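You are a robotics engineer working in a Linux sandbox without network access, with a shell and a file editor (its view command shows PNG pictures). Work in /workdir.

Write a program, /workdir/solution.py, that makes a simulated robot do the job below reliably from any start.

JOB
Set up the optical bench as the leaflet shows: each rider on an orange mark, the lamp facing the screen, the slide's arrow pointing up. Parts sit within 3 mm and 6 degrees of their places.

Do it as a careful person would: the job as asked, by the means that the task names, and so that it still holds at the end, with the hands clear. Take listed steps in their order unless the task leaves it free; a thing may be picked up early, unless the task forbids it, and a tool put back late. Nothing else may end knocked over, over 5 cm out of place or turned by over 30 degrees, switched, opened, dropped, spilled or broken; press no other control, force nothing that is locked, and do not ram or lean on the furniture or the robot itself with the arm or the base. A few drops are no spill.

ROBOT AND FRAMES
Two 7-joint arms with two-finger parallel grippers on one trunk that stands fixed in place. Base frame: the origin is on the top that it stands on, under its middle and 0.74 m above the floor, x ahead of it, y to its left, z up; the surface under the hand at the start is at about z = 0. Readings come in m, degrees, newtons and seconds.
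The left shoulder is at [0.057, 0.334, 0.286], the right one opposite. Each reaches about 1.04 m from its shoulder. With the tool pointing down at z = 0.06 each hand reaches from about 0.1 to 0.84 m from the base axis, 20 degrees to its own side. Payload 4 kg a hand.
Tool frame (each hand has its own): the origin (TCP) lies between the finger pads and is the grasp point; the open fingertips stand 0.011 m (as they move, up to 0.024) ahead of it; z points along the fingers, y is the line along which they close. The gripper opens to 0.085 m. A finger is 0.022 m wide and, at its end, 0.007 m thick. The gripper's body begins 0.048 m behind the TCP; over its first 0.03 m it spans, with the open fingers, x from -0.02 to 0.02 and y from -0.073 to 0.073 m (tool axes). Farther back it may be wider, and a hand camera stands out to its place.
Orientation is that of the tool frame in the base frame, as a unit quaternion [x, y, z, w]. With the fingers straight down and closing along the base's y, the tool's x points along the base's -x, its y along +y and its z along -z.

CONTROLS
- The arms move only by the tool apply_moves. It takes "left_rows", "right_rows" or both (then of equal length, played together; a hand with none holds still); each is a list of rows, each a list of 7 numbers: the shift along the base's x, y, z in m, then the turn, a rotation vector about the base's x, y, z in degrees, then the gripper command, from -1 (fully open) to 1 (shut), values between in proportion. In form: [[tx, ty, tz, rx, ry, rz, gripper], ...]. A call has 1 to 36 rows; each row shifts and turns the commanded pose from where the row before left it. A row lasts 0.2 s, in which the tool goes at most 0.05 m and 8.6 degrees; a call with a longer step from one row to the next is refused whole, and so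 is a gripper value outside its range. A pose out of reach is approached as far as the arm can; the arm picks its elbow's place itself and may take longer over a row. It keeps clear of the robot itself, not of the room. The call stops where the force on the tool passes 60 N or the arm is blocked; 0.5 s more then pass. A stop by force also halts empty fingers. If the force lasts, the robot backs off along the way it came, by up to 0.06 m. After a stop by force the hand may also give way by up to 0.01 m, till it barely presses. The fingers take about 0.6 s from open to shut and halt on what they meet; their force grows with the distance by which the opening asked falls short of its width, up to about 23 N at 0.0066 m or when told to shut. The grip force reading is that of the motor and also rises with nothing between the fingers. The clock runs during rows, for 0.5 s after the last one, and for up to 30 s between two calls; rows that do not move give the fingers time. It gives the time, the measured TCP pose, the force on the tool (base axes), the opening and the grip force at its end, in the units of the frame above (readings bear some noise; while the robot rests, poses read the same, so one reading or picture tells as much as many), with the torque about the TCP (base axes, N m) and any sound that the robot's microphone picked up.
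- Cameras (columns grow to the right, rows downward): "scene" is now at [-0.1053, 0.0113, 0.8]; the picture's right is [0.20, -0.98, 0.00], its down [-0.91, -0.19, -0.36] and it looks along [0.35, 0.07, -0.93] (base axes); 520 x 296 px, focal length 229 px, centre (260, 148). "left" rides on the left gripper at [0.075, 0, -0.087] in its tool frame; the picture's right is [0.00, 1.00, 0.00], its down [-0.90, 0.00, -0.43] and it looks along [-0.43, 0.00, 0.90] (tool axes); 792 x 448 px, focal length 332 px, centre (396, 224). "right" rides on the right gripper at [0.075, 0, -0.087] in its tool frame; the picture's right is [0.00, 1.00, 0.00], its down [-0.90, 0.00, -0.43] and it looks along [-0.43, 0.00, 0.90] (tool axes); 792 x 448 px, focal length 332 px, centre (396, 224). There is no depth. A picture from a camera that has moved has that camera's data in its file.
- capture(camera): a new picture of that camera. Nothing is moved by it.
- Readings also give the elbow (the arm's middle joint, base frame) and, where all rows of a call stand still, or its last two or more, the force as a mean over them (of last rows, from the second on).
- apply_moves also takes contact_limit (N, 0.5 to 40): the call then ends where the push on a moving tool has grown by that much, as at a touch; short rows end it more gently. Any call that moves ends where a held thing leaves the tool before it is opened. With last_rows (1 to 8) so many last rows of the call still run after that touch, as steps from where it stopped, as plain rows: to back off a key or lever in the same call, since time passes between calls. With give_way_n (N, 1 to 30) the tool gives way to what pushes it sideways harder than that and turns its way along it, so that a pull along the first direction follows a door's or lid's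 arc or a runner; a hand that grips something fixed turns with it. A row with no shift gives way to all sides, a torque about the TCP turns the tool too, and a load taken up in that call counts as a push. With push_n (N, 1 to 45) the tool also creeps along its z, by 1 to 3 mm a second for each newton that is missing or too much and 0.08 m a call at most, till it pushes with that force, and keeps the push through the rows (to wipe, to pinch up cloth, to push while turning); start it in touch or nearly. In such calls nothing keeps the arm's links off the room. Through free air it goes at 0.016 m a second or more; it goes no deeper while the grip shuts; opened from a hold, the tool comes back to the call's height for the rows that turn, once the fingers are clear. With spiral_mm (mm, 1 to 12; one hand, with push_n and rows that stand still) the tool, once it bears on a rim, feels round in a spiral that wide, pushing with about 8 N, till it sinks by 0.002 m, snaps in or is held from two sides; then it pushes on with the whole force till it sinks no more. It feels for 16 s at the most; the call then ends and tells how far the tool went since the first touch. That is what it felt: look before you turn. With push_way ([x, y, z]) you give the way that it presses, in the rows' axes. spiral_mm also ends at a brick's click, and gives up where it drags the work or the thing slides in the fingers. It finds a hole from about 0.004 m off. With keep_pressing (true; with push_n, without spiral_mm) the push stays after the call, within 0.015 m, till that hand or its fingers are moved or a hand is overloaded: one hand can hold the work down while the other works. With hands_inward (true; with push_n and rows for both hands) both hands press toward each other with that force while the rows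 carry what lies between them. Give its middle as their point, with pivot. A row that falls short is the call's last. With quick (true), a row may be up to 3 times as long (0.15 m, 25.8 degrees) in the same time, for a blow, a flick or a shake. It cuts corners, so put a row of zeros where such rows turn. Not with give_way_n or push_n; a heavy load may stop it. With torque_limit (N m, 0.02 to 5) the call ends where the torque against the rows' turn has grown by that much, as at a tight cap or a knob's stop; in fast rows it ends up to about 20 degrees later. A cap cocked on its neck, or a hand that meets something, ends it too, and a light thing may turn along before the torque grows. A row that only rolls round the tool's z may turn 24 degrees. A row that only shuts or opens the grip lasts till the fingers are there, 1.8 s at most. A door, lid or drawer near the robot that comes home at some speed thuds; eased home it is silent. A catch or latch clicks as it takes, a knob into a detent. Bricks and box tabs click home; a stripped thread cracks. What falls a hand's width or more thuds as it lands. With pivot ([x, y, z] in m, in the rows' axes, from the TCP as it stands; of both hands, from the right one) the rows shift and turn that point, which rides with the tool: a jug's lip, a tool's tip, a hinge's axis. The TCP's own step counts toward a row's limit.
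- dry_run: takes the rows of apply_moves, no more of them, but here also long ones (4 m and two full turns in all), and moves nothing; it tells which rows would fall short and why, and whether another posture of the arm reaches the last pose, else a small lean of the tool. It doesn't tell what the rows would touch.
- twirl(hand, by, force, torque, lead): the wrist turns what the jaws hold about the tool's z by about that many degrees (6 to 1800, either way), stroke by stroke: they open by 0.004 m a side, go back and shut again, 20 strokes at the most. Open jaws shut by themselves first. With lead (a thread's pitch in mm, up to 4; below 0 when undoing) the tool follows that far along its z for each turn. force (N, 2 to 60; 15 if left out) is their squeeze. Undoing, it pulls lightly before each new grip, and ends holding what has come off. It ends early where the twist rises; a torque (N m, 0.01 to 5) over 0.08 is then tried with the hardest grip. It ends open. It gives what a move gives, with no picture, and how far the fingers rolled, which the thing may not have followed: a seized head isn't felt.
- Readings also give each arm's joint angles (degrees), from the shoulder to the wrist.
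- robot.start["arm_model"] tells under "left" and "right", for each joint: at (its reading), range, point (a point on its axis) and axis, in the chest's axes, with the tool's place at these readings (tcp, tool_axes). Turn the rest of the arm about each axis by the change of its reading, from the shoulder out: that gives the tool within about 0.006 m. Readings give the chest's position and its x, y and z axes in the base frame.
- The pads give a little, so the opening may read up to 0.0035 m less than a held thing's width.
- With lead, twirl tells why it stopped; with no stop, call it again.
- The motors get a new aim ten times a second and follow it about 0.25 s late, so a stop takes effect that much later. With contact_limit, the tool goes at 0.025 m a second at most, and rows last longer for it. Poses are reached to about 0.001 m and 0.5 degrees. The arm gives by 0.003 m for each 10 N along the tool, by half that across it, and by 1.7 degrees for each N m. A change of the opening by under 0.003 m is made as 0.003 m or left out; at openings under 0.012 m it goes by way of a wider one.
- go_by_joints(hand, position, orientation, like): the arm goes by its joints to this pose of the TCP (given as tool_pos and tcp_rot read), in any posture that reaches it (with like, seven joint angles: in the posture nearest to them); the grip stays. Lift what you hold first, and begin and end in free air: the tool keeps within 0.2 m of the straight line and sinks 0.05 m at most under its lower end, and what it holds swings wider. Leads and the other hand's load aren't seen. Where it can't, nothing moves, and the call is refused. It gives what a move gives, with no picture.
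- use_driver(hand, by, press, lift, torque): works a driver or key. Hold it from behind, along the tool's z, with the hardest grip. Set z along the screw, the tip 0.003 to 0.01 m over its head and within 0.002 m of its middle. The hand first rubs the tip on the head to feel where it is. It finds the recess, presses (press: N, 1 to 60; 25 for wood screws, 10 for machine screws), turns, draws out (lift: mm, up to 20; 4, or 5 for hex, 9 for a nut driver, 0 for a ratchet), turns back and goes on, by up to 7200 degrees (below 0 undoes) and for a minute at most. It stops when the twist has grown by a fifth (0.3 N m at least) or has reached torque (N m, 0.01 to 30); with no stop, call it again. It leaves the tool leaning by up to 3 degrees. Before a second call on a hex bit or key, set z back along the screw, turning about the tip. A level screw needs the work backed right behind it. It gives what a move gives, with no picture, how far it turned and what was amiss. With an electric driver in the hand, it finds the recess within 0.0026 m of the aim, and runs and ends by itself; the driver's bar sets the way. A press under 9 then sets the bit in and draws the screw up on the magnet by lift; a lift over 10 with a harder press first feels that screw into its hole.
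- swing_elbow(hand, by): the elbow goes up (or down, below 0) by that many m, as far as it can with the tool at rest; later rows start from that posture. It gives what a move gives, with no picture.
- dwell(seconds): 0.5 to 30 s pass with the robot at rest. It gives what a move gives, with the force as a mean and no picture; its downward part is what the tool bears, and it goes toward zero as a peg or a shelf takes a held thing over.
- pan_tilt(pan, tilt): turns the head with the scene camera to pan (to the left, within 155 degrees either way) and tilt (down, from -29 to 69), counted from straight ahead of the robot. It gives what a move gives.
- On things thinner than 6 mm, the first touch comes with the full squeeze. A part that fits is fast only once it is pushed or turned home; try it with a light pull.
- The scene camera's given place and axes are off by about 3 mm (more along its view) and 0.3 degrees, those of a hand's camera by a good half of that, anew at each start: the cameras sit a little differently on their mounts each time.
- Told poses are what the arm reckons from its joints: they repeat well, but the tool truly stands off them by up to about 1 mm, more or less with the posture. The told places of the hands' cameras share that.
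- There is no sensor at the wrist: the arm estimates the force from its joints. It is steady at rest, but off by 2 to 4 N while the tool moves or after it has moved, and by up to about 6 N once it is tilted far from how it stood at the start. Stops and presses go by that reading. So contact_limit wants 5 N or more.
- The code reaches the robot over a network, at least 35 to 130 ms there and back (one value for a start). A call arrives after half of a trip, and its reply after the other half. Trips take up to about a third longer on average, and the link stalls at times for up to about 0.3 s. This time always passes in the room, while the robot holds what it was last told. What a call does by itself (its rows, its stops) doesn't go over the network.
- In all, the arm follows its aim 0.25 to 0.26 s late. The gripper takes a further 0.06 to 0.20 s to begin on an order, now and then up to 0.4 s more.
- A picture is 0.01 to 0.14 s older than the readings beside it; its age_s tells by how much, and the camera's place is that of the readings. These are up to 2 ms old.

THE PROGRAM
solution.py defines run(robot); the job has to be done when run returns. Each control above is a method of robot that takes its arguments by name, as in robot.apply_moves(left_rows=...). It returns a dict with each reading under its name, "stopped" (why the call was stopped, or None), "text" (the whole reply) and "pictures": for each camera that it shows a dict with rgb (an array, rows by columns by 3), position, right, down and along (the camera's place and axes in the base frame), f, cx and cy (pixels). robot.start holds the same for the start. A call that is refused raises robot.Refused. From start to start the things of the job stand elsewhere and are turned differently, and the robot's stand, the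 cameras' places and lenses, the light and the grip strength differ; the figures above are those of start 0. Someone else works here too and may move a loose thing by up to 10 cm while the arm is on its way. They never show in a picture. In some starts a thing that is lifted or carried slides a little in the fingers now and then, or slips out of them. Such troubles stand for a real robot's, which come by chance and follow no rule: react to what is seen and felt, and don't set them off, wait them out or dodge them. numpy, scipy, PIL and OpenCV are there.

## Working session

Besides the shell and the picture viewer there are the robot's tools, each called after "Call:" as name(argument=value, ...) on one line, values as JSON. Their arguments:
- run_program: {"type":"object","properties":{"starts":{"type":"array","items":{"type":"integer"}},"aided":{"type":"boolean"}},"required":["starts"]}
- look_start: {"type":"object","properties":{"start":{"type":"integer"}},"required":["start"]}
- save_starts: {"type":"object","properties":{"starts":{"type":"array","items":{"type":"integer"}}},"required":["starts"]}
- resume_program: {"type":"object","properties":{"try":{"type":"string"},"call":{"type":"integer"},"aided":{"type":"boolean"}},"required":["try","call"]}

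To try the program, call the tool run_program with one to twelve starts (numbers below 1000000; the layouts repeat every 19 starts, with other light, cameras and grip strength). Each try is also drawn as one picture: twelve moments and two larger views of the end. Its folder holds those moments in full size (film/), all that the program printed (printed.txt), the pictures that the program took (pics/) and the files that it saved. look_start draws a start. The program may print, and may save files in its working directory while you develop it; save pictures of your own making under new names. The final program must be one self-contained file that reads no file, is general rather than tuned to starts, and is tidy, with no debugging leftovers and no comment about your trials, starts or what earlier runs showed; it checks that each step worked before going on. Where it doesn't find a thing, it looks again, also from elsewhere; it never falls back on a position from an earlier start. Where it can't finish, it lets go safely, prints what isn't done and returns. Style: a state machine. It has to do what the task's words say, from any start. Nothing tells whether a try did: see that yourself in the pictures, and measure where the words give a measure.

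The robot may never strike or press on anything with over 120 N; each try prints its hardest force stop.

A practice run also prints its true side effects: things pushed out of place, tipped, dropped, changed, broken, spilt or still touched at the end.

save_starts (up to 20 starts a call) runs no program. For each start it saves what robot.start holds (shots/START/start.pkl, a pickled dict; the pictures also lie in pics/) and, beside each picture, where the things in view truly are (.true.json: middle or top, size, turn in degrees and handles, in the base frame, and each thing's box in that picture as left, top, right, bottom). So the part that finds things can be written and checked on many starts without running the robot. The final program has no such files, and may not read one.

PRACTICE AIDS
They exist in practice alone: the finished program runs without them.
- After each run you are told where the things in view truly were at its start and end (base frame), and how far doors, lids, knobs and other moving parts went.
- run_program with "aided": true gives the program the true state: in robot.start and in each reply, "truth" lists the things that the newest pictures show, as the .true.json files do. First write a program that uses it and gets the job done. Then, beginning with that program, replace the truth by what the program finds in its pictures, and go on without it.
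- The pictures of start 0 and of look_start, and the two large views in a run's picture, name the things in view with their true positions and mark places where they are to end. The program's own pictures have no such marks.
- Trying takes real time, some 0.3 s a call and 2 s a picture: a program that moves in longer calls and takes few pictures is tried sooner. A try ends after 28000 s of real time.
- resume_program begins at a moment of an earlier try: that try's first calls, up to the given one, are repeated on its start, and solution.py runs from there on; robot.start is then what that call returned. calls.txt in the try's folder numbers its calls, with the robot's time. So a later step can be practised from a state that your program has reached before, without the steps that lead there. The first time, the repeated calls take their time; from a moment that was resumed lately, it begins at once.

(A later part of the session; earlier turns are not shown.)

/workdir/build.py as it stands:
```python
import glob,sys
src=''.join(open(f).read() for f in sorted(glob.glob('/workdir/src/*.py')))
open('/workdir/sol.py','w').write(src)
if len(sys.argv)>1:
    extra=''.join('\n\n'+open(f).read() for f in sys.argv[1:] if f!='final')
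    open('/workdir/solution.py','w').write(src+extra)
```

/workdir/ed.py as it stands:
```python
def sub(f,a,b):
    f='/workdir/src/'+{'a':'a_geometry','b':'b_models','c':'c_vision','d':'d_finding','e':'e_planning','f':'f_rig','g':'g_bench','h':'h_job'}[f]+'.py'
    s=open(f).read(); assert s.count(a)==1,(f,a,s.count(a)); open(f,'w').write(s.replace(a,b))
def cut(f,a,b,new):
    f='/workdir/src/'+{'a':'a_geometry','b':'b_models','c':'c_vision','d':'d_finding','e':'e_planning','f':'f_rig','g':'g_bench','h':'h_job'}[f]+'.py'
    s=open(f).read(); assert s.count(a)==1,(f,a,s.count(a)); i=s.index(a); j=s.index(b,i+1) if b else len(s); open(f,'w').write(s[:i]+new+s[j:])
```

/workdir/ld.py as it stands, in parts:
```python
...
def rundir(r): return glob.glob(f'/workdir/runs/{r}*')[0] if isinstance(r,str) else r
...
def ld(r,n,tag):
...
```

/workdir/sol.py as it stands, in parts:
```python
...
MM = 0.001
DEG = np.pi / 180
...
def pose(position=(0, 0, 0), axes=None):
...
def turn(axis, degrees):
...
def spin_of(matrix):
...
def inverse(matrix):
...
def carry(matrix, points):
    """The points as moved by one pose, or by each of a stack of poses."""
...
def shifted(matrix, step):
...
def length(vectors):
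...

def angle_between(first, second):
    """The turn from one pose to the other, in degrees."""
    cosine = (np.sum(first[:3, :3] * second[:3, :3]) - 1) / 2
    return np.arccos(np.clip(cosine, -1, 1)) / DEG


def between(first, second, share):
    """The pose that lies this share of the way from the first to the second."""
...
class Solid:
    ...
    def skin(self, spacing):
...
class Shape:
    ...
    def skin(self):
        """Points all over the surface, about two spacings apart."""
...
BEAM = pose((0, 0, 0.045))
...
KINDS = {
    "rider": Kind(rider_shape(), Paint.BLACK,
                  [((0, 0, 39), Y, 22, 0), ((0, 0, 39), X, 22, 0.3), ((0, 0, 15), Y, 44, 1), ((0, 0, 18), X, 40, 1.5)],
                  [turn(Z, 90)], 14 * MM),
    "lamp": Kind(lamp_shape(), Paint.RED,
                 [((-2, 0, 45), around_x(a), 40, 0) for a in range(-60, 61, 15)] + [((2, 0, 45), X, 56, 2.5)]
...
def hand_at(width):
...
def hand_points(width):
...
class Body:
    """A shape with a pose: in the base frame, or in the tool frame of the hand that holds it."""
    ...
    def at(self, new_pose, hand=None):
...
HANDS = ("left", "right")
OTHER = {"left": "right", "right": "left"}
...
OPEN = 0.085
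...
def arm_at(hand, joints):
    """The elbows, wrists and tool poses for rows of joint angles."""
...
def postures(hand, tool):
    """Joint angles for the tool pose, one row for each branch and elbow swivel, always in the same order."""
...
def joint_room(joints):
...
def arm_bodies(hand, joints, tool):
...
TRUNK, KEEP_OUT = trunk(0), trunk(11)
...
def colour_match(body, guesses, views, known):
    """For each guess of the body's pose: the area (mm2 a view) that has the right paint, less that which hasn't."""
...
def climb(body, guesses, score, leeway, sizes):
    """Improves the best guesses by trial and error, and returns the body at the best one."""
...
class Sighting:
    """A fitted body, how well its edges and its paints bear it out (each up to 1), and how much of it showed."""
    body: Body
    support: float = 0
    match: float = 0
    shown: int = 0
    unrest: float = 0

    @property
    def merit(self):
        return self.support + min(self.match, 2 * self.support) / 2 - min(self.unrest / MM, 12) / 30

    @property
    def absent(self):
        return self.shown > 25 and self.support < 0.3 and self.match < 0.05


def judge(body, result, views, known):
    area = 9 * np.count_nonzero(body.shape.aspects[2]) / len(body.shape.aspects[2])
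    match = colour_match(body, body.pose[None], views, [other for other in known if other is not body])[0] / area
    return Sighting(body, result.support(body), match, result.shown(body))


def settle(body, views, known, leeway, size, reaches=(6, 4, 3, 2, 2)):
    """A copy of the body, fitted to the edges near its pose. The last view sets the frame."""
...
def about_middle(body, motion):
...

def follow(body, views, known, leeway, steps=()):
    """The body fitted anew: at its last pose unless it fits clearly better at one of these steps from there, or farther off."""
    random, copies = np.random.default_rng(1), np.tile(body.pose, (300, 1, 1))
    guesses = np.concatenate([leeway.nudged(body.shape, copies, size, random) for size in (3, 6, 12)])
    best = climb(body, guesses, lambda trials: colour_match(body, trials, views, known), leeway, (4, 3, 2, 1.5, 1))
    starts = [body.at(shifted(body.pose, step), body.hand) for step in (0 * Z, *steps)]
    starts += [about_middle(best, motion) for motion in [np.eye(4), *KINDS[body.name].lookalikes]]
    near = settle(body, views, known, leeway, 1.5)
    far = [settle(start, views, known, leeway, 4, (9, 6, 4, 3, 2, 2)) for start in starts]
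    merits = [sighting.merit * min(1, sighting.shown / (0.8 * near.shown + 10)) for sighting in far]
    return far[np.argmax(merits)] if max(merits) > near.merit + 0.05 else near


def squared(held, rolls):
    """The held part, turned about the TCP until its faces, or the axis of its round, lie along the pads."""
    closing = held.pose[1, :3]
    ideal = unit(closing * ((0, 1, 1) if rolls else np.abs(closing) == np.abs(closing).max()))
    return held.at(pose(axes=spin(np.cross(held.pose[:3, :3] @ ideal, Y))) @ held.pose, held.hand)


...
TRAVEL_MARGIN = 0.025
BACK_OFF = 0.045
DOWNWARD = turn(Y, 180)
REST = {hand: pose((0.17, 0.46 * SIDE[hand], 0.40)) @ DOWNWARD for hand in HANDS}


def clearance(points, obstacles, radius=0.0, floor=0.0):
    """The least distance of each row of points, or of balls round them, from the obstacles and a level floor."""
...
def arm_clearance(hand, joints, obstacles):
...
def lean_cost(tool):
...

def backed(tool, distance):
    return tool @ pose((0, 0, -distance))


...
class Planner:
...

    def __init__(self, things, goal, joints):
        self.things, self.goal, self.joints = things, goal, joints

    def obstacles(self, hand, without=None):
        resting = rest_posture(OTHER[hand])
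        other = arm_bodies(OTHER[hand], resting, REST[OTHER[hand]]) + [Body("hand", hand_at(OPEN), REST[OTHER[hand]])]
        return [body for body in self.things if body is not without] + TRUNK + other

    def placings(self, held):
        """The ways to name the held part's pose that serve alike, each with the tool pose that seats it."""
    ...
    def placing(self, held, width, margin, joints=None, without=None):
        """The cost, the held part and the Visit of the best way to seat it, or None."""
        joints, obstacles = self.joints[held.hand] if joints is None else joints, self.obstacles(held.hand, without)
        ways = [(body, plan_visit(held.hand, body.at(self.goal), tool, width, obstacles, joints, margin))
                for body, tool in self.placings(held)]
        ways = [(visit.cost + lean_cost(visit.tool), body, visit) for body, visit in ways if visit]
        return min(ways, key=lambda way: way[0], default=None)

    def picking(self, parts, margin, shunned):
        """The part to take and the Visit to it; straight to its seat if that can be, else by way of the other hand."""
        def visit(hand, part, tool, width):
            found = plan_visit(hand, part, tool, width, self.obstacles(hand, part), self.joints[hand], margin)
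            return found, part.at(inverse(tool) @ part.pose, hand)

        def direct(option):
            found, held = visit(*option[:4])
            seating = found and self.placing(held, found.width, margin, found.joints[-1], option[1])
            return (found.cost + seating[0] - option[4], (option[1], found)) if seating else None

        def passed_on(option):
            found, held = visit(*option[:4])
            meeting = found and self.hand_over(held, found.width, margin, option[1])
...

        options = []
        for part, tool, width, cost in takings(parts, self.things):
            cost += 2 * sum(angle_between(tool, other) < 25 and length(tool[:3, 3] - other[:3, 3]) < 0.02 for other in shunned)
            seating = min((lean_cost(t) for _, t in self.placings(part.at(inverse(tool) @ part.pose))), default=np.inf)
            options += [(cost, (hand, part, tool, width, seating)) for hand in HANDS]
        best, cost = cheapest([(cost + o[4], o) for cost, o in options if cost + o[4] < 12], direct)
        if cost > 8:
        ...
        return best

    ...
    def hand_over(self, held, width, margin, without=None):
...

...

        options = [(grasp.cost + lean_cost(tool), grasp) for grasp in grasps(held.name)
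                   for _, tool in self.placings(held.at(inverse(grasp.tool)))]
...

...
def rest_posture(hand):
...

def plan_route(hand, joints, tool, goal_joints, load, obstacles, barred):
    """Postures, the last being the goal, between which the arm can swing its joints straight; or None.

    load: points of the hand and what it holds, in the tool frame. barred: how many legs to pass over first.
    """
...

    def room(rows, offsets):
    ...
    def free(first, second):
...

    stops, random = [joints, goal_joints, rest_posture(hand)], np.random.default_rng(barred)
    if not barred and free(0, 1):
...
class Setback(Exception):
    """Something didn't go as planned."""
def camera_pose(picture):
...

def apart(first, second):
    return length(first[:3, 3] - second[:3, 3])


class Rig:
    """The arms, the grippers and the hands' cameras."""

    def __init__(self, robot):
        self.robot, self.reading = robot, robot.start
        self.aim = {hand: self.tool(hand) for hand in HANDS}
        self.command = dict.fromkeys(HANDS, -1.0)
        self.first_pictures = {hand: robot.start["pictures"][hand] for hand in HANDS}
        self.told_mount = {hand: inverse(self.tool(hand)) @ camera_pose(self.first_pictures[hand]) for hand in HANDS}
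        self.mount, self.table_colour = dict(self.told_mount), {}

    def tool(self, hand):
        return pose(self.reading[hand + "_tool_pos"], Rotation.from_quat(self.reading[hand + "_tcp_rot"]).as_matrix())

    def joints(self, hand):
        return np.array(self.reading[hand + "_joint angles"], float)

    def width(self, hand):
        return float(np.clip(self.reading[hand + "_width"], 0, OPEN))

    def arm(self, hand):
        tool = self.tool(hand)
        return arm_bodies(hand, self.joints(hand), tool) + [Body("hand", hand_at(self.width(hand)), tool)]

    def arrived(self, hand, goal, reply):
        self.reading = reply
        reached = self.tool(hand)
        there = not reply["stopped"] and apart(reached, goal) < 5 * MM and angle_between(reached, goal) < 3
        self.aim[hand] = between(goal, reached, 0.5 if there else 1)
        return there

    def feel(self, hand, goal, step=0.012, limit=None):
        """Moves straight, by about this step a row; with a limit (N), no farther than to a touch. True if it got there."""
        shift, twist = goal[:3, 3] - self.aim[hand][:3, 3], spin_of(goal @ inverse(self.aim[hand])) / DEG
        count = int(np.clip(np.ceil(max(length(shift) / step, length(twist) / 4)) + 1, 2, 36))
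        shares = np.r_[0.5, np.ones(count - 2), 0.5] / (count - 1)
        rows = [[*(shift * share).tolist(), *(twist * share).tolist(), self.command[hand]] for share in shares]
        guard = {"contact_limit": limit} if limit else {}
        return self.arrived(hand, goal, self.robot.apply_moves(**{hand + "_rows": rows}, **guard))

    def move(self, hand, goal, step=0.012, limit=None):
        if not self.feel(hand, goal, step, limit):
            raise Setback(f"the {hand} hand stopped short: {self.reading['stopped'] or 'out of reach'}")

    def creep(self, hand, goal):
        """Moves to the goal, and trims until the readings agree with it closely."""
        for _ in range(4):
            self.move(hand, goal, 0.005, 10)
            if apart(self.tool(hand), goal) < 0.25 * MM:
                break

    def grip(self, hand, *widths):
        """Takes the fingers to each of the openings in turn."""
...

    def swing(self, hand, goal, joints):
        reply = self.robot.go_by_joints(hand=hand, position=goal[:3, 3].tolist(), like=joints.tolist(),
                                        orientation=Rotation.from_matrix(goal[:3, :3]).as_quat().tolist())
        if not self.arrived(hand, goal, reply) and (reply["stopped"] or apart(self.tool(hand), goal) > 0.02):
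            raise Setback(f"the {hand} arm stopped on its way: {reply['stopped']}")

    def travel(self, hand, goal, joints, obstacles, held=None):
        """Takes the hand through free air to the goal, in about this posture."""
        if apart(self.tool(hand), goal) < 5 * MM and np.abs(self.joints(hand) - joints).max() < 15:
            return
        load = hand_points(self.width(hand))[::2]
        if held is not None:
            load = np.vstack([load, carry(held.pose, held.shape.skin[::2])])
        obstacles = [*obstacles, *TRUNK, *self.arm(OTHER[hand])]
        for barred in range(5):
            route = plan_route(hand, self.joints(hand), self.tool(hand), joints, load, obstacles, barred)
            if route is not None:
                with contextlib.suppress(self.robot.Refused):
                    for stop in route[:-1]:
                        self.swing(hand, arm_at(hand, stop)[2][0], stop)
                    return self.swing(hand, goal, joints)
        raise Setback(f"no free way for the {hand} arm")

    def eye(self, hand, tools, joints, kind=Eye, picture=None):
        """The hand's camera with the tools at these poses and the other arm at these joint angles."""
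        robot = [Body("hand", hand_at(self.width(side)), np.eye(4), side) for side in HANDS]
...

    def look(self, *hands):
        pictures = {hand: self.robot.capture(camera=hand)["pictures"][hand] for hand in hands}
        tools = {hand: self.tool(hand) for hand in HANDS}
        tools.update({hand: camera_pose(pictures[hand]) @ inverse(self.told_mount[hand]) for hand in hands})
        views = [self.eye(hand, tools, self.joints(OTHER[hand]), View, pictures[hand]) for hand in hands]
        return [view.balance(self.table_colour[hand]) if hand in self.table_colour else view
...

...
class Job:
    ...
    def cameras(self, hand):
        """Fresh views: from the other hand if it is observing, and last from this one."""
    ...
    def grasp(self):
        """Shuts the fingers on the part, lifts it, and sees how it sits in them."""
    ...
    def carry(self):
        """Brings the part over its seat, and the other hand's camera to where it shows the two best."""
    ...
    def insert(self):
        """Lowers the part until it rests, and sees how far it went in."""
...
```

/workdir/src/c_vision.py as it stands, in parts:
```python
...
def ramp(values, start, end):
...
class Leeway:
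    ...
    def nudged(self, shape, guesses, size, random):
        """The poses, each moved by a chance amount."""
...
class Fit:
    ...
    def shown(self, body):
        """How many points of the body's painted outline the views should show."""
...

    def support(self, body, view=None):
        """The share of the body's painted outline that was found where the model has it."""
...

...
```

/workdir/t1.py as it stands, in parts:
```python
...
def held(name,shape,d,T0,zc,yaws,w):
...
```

View /workdir/pics/a.png

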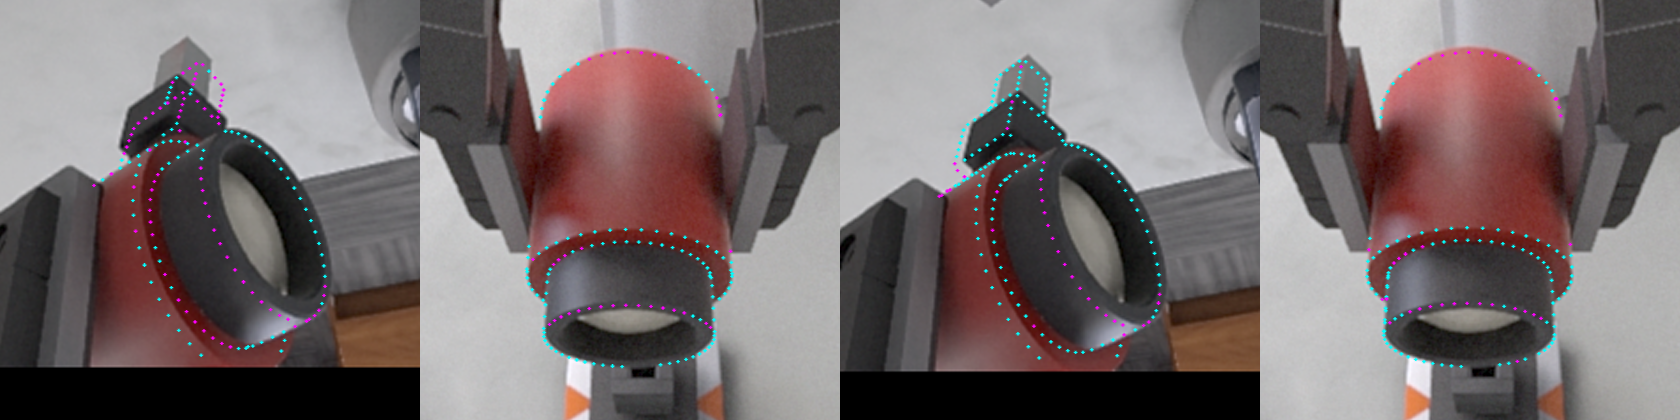

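```bash
cd /workdir && python - <<'EOF'
from ed import *
sub('c','''    def support(self, body, view=None):''','''    def evidence(self, body):
        """Points of the body's outline that were found, less those that chance alone would give."""
        return sum(np.sum(t.agrees[t.outline] - 0.4) for t in self.traces if t.body is body)

    def support(self, body, view=None):''')
sub('d','''    shown: int = 0
    unrest''','''    shown: int = 0
    evidence: float = 0
    unrest''')
sub('d',"return Sighting(body, result.support(body), match, result.shown(body))","return Sighting(body, result.support(body), match, result.shown(body), result.evidence(body) + 40 * match)")
cut('d','def follow(','def squared','''def follow(body, views, known, leeway, steps=()):
    """The body fitted anew: at its last pose unless it fits clearly better at one of these steps from there, or farther off."""
    random, copies = np.random.default_rng(1), np.tile(body.pose, (300, 1, 1))
    guesses = np.concatenate([leeway.nudged(body.shape, copies, size, random) for size in (3, 6, 12)])
    best = climb(body, guesses, lambda trials: colour_match(body, trials, views, known), leeway, (4, 3, 2, 1.5, 1))
    rolled = [body.pose @ BEAM @ turn(X, leeway.roll * k) @ inverse(BEAM) for k in (-10, -5, 5, 10) if leeway.roll]
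    starts = [body.at(start, body.hand) for start in [body.pose, *rolled, *(shifted(body.pose, step) for step in steps)]]
    starts += [about_middle(best, motion) for motion in [np.eye(4), *KINDS[body.name].lookalikes]]
    near = settle(body, views, known, leeway, 1.5)
    far = [settle(start, views, known, leeway, 4, (9, 6, 4, 3, 2, 2)) for start in starts]
    gains = [s.evidence - near.evidence - min(length(s.body.middle - body.middle) / MM, 25) / 3 for s in far]
    return far[np.argmax(gains)] if max(gains) > 5 else near


''')
EOF
python build.py; python t24.py 010 76 224 231 253 266 374 400 442 482 505 507 513 518 525 552 681 683 689 695 717 | cut -c1-120; grep -n "follow.*lamp None" runs/010_start7/log.txt | cut -c1-160
```

```text
76 2 rider right sup 0.93 m 0.27 sh 147 [-0.1  0.   4.7] 0.8 [[ 0.7  1.5 -0.6] yaw 0.3 tilt 1.0/1] gone 0.15 -0.06 180 1
224 1 lamp right sup 0.90 m 0.45 sh 110 [ 1.2  7.9 -3.3] 20.0 [[-4.3  1.5  0.8] yaw 0.7 tilt 12.9/2] gone 0.02 -0.30 119
231 2 lamp right sup 0.82 m 0.31 sh 202 [-0.1  5.2  4.1] 12.3 [[ 0.4  1.3 -0.1] yaw -0.3 tilt 12.1/12] gone 0.10 -0.10 1
253 2 lamp left sup 0.55 m 0.02 sh 171 [ 0.1 -0.1 -0.1] 0.2 [[ 1.6 -0.9 -1.2] yaw -0.3 tilt 0.2/0] gone 0.13 -0.03 297 1
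266 2 lamp left sup 0.62 m 0.02 sh 214 [-0.   0.2  0.1] 0.1 [[ 1.8 -0.6 -1.4] yaw -1.1 tilt 0.2/1] gone 0.22 -0.02 296 1
374 2 frame right sup 0.93 m 0.36 sh 184 [2.1 0.2 6. ] 1.1 [[-0.5 -1.2 -0.3] yaw -0.2 tilt 1.3/1] gone 0.07 -0.37 225 0.
400 1 lens right sup 0.60 m 0.15 sh 136 [-0.9  0.3 -0.1] 0.7 [[-0.9 -0.3 -1.2] yaw 0.0 tilt 0.6/0] gone 0.01 -0.46 117 0
442 1 clip right sup 0.55 m 0.18 sh 106 [ 0.3 -0.3  0.4] 2.0 [[ 0.3  2.2 -1. ] yaw 0.3 tilt 2.1/2] gone 0.00 -0.47 67 0.
482 1 slide None sup 0.94 m 0.18 sh 164 [0.8 0.2 0. ] 0.9 [[0.8 0.4 0.8] yaw 0.7 tilt 0.5/0] gone 0.15 -0.28 120 0.3s
505 1 slide None sup 0.91 m 0.12 sh 153 [0.6 0.5 0. ] 0.6 [[0.6 0.5 0.8] yaw 0.4 tilt 0.4/0] gone 0.11 -0.04 120 0.2s
507 2 slide None sup 0.90 m 0.13 sh 196 [0.3 0.  0.1] 0.5 [[0.6 0.  0.3] yaw 0.1 tilt 0.8/0] gone 0.09 -0.30 243 0.5s
513 1 slide left sup 0.79 m 0.07 sh 80 [-2.5 -0.4 17.8] 16.1 [[  1.6  -1.6 -17.1] yaw 0.8 tilt 15.1/0] gone 0.00 -0.26 1
518 2 slide left sup 0.70 m 0.41 sh 152 [0.5 0.9 0.5] 0.5 [[ 0.9 -0.7  0.4] yaw 0.1 tilt 0.4/0] gone 0.08 0.04 238 0.8s
525 2 slide left sup 0.80 m 0.26 sh 141 [ 0.6  0.1 -0.5] 0.4 [[ 0.9 -1.  -0.1] yaw -0.2 tilt 0.6/1] gone 0.05 -0.32 216 
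552 2 slide left sup 0.85 m 0.26 sh 134 [ 0.4  0.  -0.2] 1.9 [[-0.1 -1.6 -0.2] yaw -0.1 tilt 0.6/1] gone 0.07 -0.43 221 
681 1 screen None sup 0.98 m 0.23 sh 146 [-0.5 -0.1  0.1] 0.2 [[ 0.9 -0.4 -2. ] yaw 0.2 tilt 0.1/0] gone 0.36 -0.36 88 0
683 2 screen None sup 0.99 m 0.21 sh 334 [0.2 0.2 0.2] 0.2 [[ 1.1 -0.1 -0.2] yaw 0.2 tilt 0.1/0] gone 0.29 -0.35 180 0.5
689 1 screen left sup 0.85 m 0.09 sh 92 [ 0.3 -0.2 -0.6] 0.2 [[0.7 0.9 0.9] yaw -0.4 tilt 0.4/0] gone 0.27 -0.18 88 0.3s
695 2 screen left sup 0.84 m -0.30 sh 169 [-1.5 -0.1  0.4] 2.9 [[ 0.9 -0.9  0.1] yaw -0.3 tilt 2.9/3] gone 0.21 -0.46 19
717 2 screen left sup 0.88 m -0.37 sh 255 [ 0.2  0.2 -0.3] 0.1 [[ 0.6 -0.6  0. ] yaw 0.3 tilt 1.6/2] gone 0.44 -0.63 254
129:  448    follow [216] lamp None sup 0.81 match 0.87 shown 178 moved [ 2.4 -0.  -1.5] 4.9 [lamp err [ 2.4  1.9 -1.6] yaw 0.7 tilt 5.2/2]
130:  450    follow [216, 218] lamp None sup 0.78 match 0.86 shown 314 moved [ 1.1 -0.2 -0.1] 2.0 [lamp err [ 3.4  1.7 -1.8] yaw 0.8 tilt 7.2/2]
195:  822    follow [321] lamp None sup 0.73 match 0.78 shown 169 moved [ 1.4  0.1 -0.3] 2.7 [lamp err [ 1.6 -0.1  1.1] yaw 0.2 tilt 75.1/77]
196:  825    follow [321, 323] lamp None sup 0.75 match 0.83 shown 337 moved [-0.5  0.1 -1. ] 0.8 [lamp err [ 1.1 -0.   0.2] yaw 0.4 tilt 75.8/77]
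```

```bash
cd /workdir && python - <<'EOF'
from ed import *
cut('d','def follow(','def squared','''def follow(body, views, known, leeway, convincing, steps=()):
    """The body fitted anew near its last pose or, unless its support there is convincing, where it fits clearly better.

    steps: shifts that it is likely to have made.
    """
    reaches = (9, 6, 4, 3, 2, 2)
    near = settle(body, views, known, leeway, 1.5, reaches)
    if near.support > convincing:
        return near
    random, copies = np.random.default_rng(1), np.tile(body.pose, (300, 1, 1))
    guesses = np.concatenate([leeway.nudged(body.shape, copies, size, random) for size in (3, 6, 12)])
    best = climb(body, guesses, lambda trials: colour_match(body, trials, views, known), leeway, (4, 3, 2, 1.5, 1))
    rolled = [body.pose @ BEAM @ turn(X, leeway.roll * k) @ inverse(BEAM) for k in (-10, -5, 5, 10) if leeway.roll]
    starts = [body.at(start, body.hand) for start in [body.pose, *rolled, *(shifted(body.pose, step) for step in steps)]]
    starts += [about_middle(best, motion) for motion in [np.eye(4), *KINDS[body.name].lookalikes]]
    far = [settle(start, views, known, leeway, 4, reaches) for start in starts]
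    gains = [s.evidence - near.evidence - min(length(s.body.middle - body.middle) / MM, 25) / 3 for s in far]
    return far[np.argmax(gains)] if max(gains) > 5 else near


''')
# ---- planner
sub('e','''def backed(tool''','''def seating_cost(tool):
    """Leaning costs, and so does a camera that hangs too low to look down on the seat."""
    return lean_cost(tool) + 2 * ramp(tool[2, :3] @ CAMERA_PLACE, 0.03, -0.02)


def backed(tool''')
sub('e',"DOWNWARD = turn(Y, 180)\n","DOWNWARD = turn(Y, 180)\nCAMERA_PLACE = np.array([0.075, 0, -0.087])\n")
sub('e','''    def __init__(self, things, goal, joints):
        self.things, self.goal, self.joints = things, goal, joints
''','''    def __init__(self, things, goal, joints, shunned):
        self.things, self.goal, self.joints, self.shunned = things, goal, joints, shunned

    def grudge(self, hand, tool):
        """A cost for tool poses like those at which this hand has already failed."""
        return 2 * sum(side == hand and angle_between(tool, other) < 25 and apart(tool, other) < 0.02
                       for side, other in self.shunned)
''')
sub('e',"if body is not without] + TRUNK + other","if body is not without] + KEEP_OUT + other")
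sub('e',"if body is not without] + TRUNK\n","if body is not without] + KEEP_OUT\n")
sub('e',"ways = [(visit.cost + lean_cost(visit.tool), body, visit) for body, visit in ways if visit]",
"""ways = [(visit.cost + seating_cost(visit.tool) + self.grudge(held.hand, visit.tool), body, visit)
                for body, visit in ways if visit]""")
sub('e',"def picking(self, parts, margin, shunned):","def picking(self, parts, margin):")
sub('e','''            cost += 2 * sum(angle_between(tool, other) < 25 and length(tool[:3, 3] - other[:3, 3]) < 0.02 for other in shunned)
            seating = min((lean_cost(t) for _, t in self.placings(part.at(inverse(tool) @ part.pose))), default=np.inf)
            options += [(cost, (hand, part, tool, width, seating)) for hand in HANDS]
''','''            seating = min((seating_cost(t) for _, t in self.placings(part.at(inverse(tool) @ part.pose))), default=np.inf)
            options += [(cost + self.grudge(hand, tool), (hand, part, tool, width, seating)) for hand in HANDS]
''')
sub('e',"options = [(grasp.cost + lean_cost(tool), grasp) for grasp","options = [(grasp.cost + seating_cost(tool), grasp) for grasp")
sub('a','''def angle_between(''','''def apart(first, second):
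    return length(first[:3, 3] - second[:3, 3])


def angle_between(''')
sub('f','''def apart(first, second):
    return length(first[:3, 3] - second[:3, 3])


''','')
# ---- rig
cut('f','class Rig:','    def joints(','''class Rig:
    """The arms, the grippers and the hands' cameras.

    aim: each arm's commanded pose, in the terms of its readings.
    offset: from a reading to the tool's pose as its camera's place tells it, which is what the pictures go by.
    """

    def __init__(self, robot):
        self.robot, self.reading = robot, robot.start
        self.aim = {hand: self.read(hand) for hand in HANDS}
        self.offset = dict.fromkeys(HANDS, np.eye(4))
        self.command = dict.fromkeys(HANDS, -1.0)
        self.trail = {hand: [] for hand in HANDS}
        self.first_pictures = {hand: robot.start["pictures"][hand] for hand in HANDS}
        self.told_mount = {hand: inverse(self.read(hand)) @ camera_pose(self.first_pictures[hand]) for hand in HANDS}
        self.mount, self.table_colour = dict(self.told_mount), {}

    def read(self, hand):
        return pose(self.reading[hand + "_tool_pos"], Rotation.from_quat(self.reading[hand + "_tcp_rot"]).as_matrix())

    def tool(self, hand):
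        return self.read(hand) @ self.offset[hand]

''')
cut('f','    def arrived(','    def grip(','''    def arrived(self, hand, goal, reply):
        """Takes in the reply to a move; a move that was stopped leaves the commanded pose on its line."""
        self.reading, start = reply, self.aim[hand]
        reached, line = self.read(hand), goal[:3, 3] - start[:3, 3]
        share = np.clip((reached[:3, 3] - start[:3, 3]) @ line / (line @ line + 1e-12), 0, 1) if reply["stopped"] else 1
        aim = between(start, goal, share)
        close = apart(reached, aim) < 5 * MM and angle_between(reached, aim) < 3
        self.aim[hand] = between(aim, reached, 0.15 if close else 1)
        return close and not reply["stopped"]

    def feel(self, hand, goal, step=0.012, limit=None):
        """Moves straight, by about this step a row; with a limit (N), no farther than to a touch. True if it got there."""
        goal = goal @ inverse(self.offset[hand])
        shift, twist = goal[:3, 3] - self.aim[hand][:3, 3], spin_of(goal @ inverse(self.aim[hand])) / DEG
        count = int(np.clip(np.ceil(max(length(shift) / step, length(twist) / 4)), 1, 34))
        shares = np.r_[0.5, np.ones(count - 1), 0.5, 0] / count
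        rows = [[*(shift * share).tolist(), *(twist * share).tolist(), self.command[hand]] for share in shares]
        guard = {"contact_limit": limit} if limit else {}
        return self.arrived(hand, goal, self.robot.apply_moves(**{hand + "_rows": rows}, **guard))

    def move(self, hand, goal, step=0.012, limit=None):
        if not self.feel(hand, goal, step, limit):
            raise Setback(f"the {hand} hand stopped short: {self.reading['stopped'] or 'out of reach'}")

''')
cut('f','    def swing(','    def eye(','''    def swing(self, hand, goal, joints):
        self.trail[hand] = self.trail[hand][-5:] + [self.joints(hand)]
        reply = self.robot.go_by_joints(hand=hand, position=goal[:3, 3].tolist(), like=joints.tolist(),
                                        orientation=Rotation.from_matrix(goal[:3, :3]).as_quat().tolist())
        if not self.arrived(hand, goal, reply) and (reply["stopped"] or apart(self.read(hand), goal) > 0.02):
            raise Setback(f"the {hand} arm stopped on its way: {reply['stopped']}")

    def travel(self, hand, goal, joints, obstacles, held=None):
        """Takes the hand through free air to the goal, in about this posture."""
        if apart(self.tool(hand), goal) < 5 * MM and np.abs(self.joints(hand) - joints).max() < 15:
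            return
        load = hand_points(self.width(hand))[::2]
        if held is not None:
            load = np.vstack([load, carry(held.pose, held.shape.skin[::2])])
        obstacles = [*obstacles, *TRUNK, *self.arm(OTHER[hand])]
        for attempt in range(5):
            route = plan_route(hand, self.joints(hand), self.tool(hand), joints, load, obstacles, self.trail[hand], attempt)
            if route is not None:
                with contextlib.suppress(self.robot.Refused):
                    for stop in route[:-1]:
                        self.swing(hand, arm_at(hand, stop)[2][0], stop)
                    return self.swing(hand, goal, joints)
        raise Setback(f"no free way for the {hand} arm")

''')
sub('f','''        tools = {hand: self.tool(hand) for hand in HANDS}
        tools.update({hand: camera_pose(pictures[hand]) @ inverse(self.told_mount[hand]) for hand in hands})
''','''        for hand in hands:
            self.offset[hand] = inverse(self.read(hand)) @ camera_pose(pictures[hand]) @ inverse(self.told_mount[hand])
        tools = {hand: self.tool(hand) for hand in HANDS}
''')
sub('e','''def plan_route(hand, joints, tool, goal_joints, load, obstacles, barred):''','''def plan_route(hand, joints, tool, goal_joints, load, obstacles, trail, attempt):''')
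sub('e','''in the tool frame. barred: how many legs to pass over first.''','''in the tool frame. trail: postures that the arm came by.
    attempt: each one after the first tries other ways.''')
cut('e','    stops, random = [joints, goal_joints',None,'''    stops, random = [joints, goal_joints, rest_posture(hand), *trail], np.random.default_rng(attempt)
    if not attempt and free(0, 1):
        return [goal_joints]
    for share, rise, scatter in itertools.product((0, 0.25, 0.5, 0.75, 1), (0.04, 0.1, 0.18), (0, 0.06, 0.12)):
        blend = joints + (goal_joints - joints) * share
        choices = postures(hand, shifted(arm_at(hand, blend)[2][0], Z * rise + random.normal(size=3) * (scatter, scatter, 0)))
        stops.append(choices[length(choices - blend).argmin()])
        stops += list(blend + random.normal(size=(attempt, 7)) * rise * 200)
    stops[2:] = [stop for stop in stops[2:] if joint_room(stop).min() > 6 and room(stop, 0)[0][0] > TRAVEL_MARGIN]
    spans = length(np.array(stops)[:, None] - np.array(stops)) ** 1.15 + 40 + attempt * 30 * random.random((len(stops),) * 2)
    spans[0, 1] = np.inf
    for _ in range(400):
        spent, before = csgraph.dijkstra(np.where(np.isinf(spans), 0, spans), indices=0, return_predecessors=True)
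        if np.isinf(spent[1]):
            break
        path = [1]
        while path[0] != 0:
            path.insert(0, int(before[path[0]]))
        blocked = next((leg for leg in zip(path, path[1:]) if not free(*leg)), None)
        if blocked is None:
            return [stops[k] for k in path[1:]]
        spans[blocked] = np.inf
    return None
''')
EOF
python build.py; cat > t23.py <<'EOF'
from ld import *
D=ld('010',724,'follow'); d=pickle.load(open(rundir('010')+'/d0724_follow.pkl','rb'))['views']
jr=d[1]['joints']; jl=d[0]['joints']; T=d[1]['tools']
obs=D['things']+TRUNK+arm_bodies('left',jl,T['left'])+[Body('hand',hand_at(0.003),T['left'])]
P=hand_points(OPEN)[::2]
for b in range(5):
    t=time.time(); r=plan_route('right',jr,T['right'],rest_posture('right'),P,obs,[],b); print(r and len(r),'%.1f'%(time.time()-t))
rows=jr+(rest_posture('right')-jr)*np.linspace(0,1,12)[:,None]; tools=arm_at('right',rows)[2]
for r,t in zip(rows,tools): print(np.round(t[:3,3]/MM),'%.0f'%(clearance(carry(t,P),[],floor=0.08)/MM),[(b.name,round(min(arm_clearance('right',r,[b])[0],clearance(carry(t,P),[b]))/MM)) for b in obs if min(arm_clearance('right',r,[b])[0],clearance(carry(t,P),[b]))<0.03])
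print([(b.name,b.shape.low,b.shape.high) for b in obs if b.name=='clutter'])
EOF
python t23.py | cut -c1-400
```

```text
None 0.7
3 0.3
5 5.5
None 9.2
4 2.5
[ 337. -298.  146.] 44 [('clutter', 26)]
[ 453. -313.  122.] 27 [('clutter', 12)]
[ 567. -379.  139.] 39 [('clutter', 1)]
[ 645. -484.  194.] 88 [('clutter', 10), ('wall', 19)]
[ 664. -604.  269.] 163 [('clutter', -22), ('wall', 21)]
[ 621. -711.  343.] 243 [('clutter', -22)]
[ 530. -781.  397.] 301 [('clutter', -6), ('wall', -29)]
[ 420. -801.  421.] 315 [('wall', -30)]
[ 317. -769.  419.] 306 [('wall', -5)]
[ 240. -692.  404.] 292 []
[ 194. -584.  393.] 289 []
[ 170. -460.  400.] 309 []
[('clutter', array([0.18, 0.45, 0.  ]), array([0.37, 0.66, 0.07])), ('clutter', array([0.27, 0.64, 0.  ]), array([0.3 , 0.68, 0.07])), ('clutter', array([ 0.51, -0.68,  0.  ]), array([ 0.66, -0.64,  0.53]))]
```

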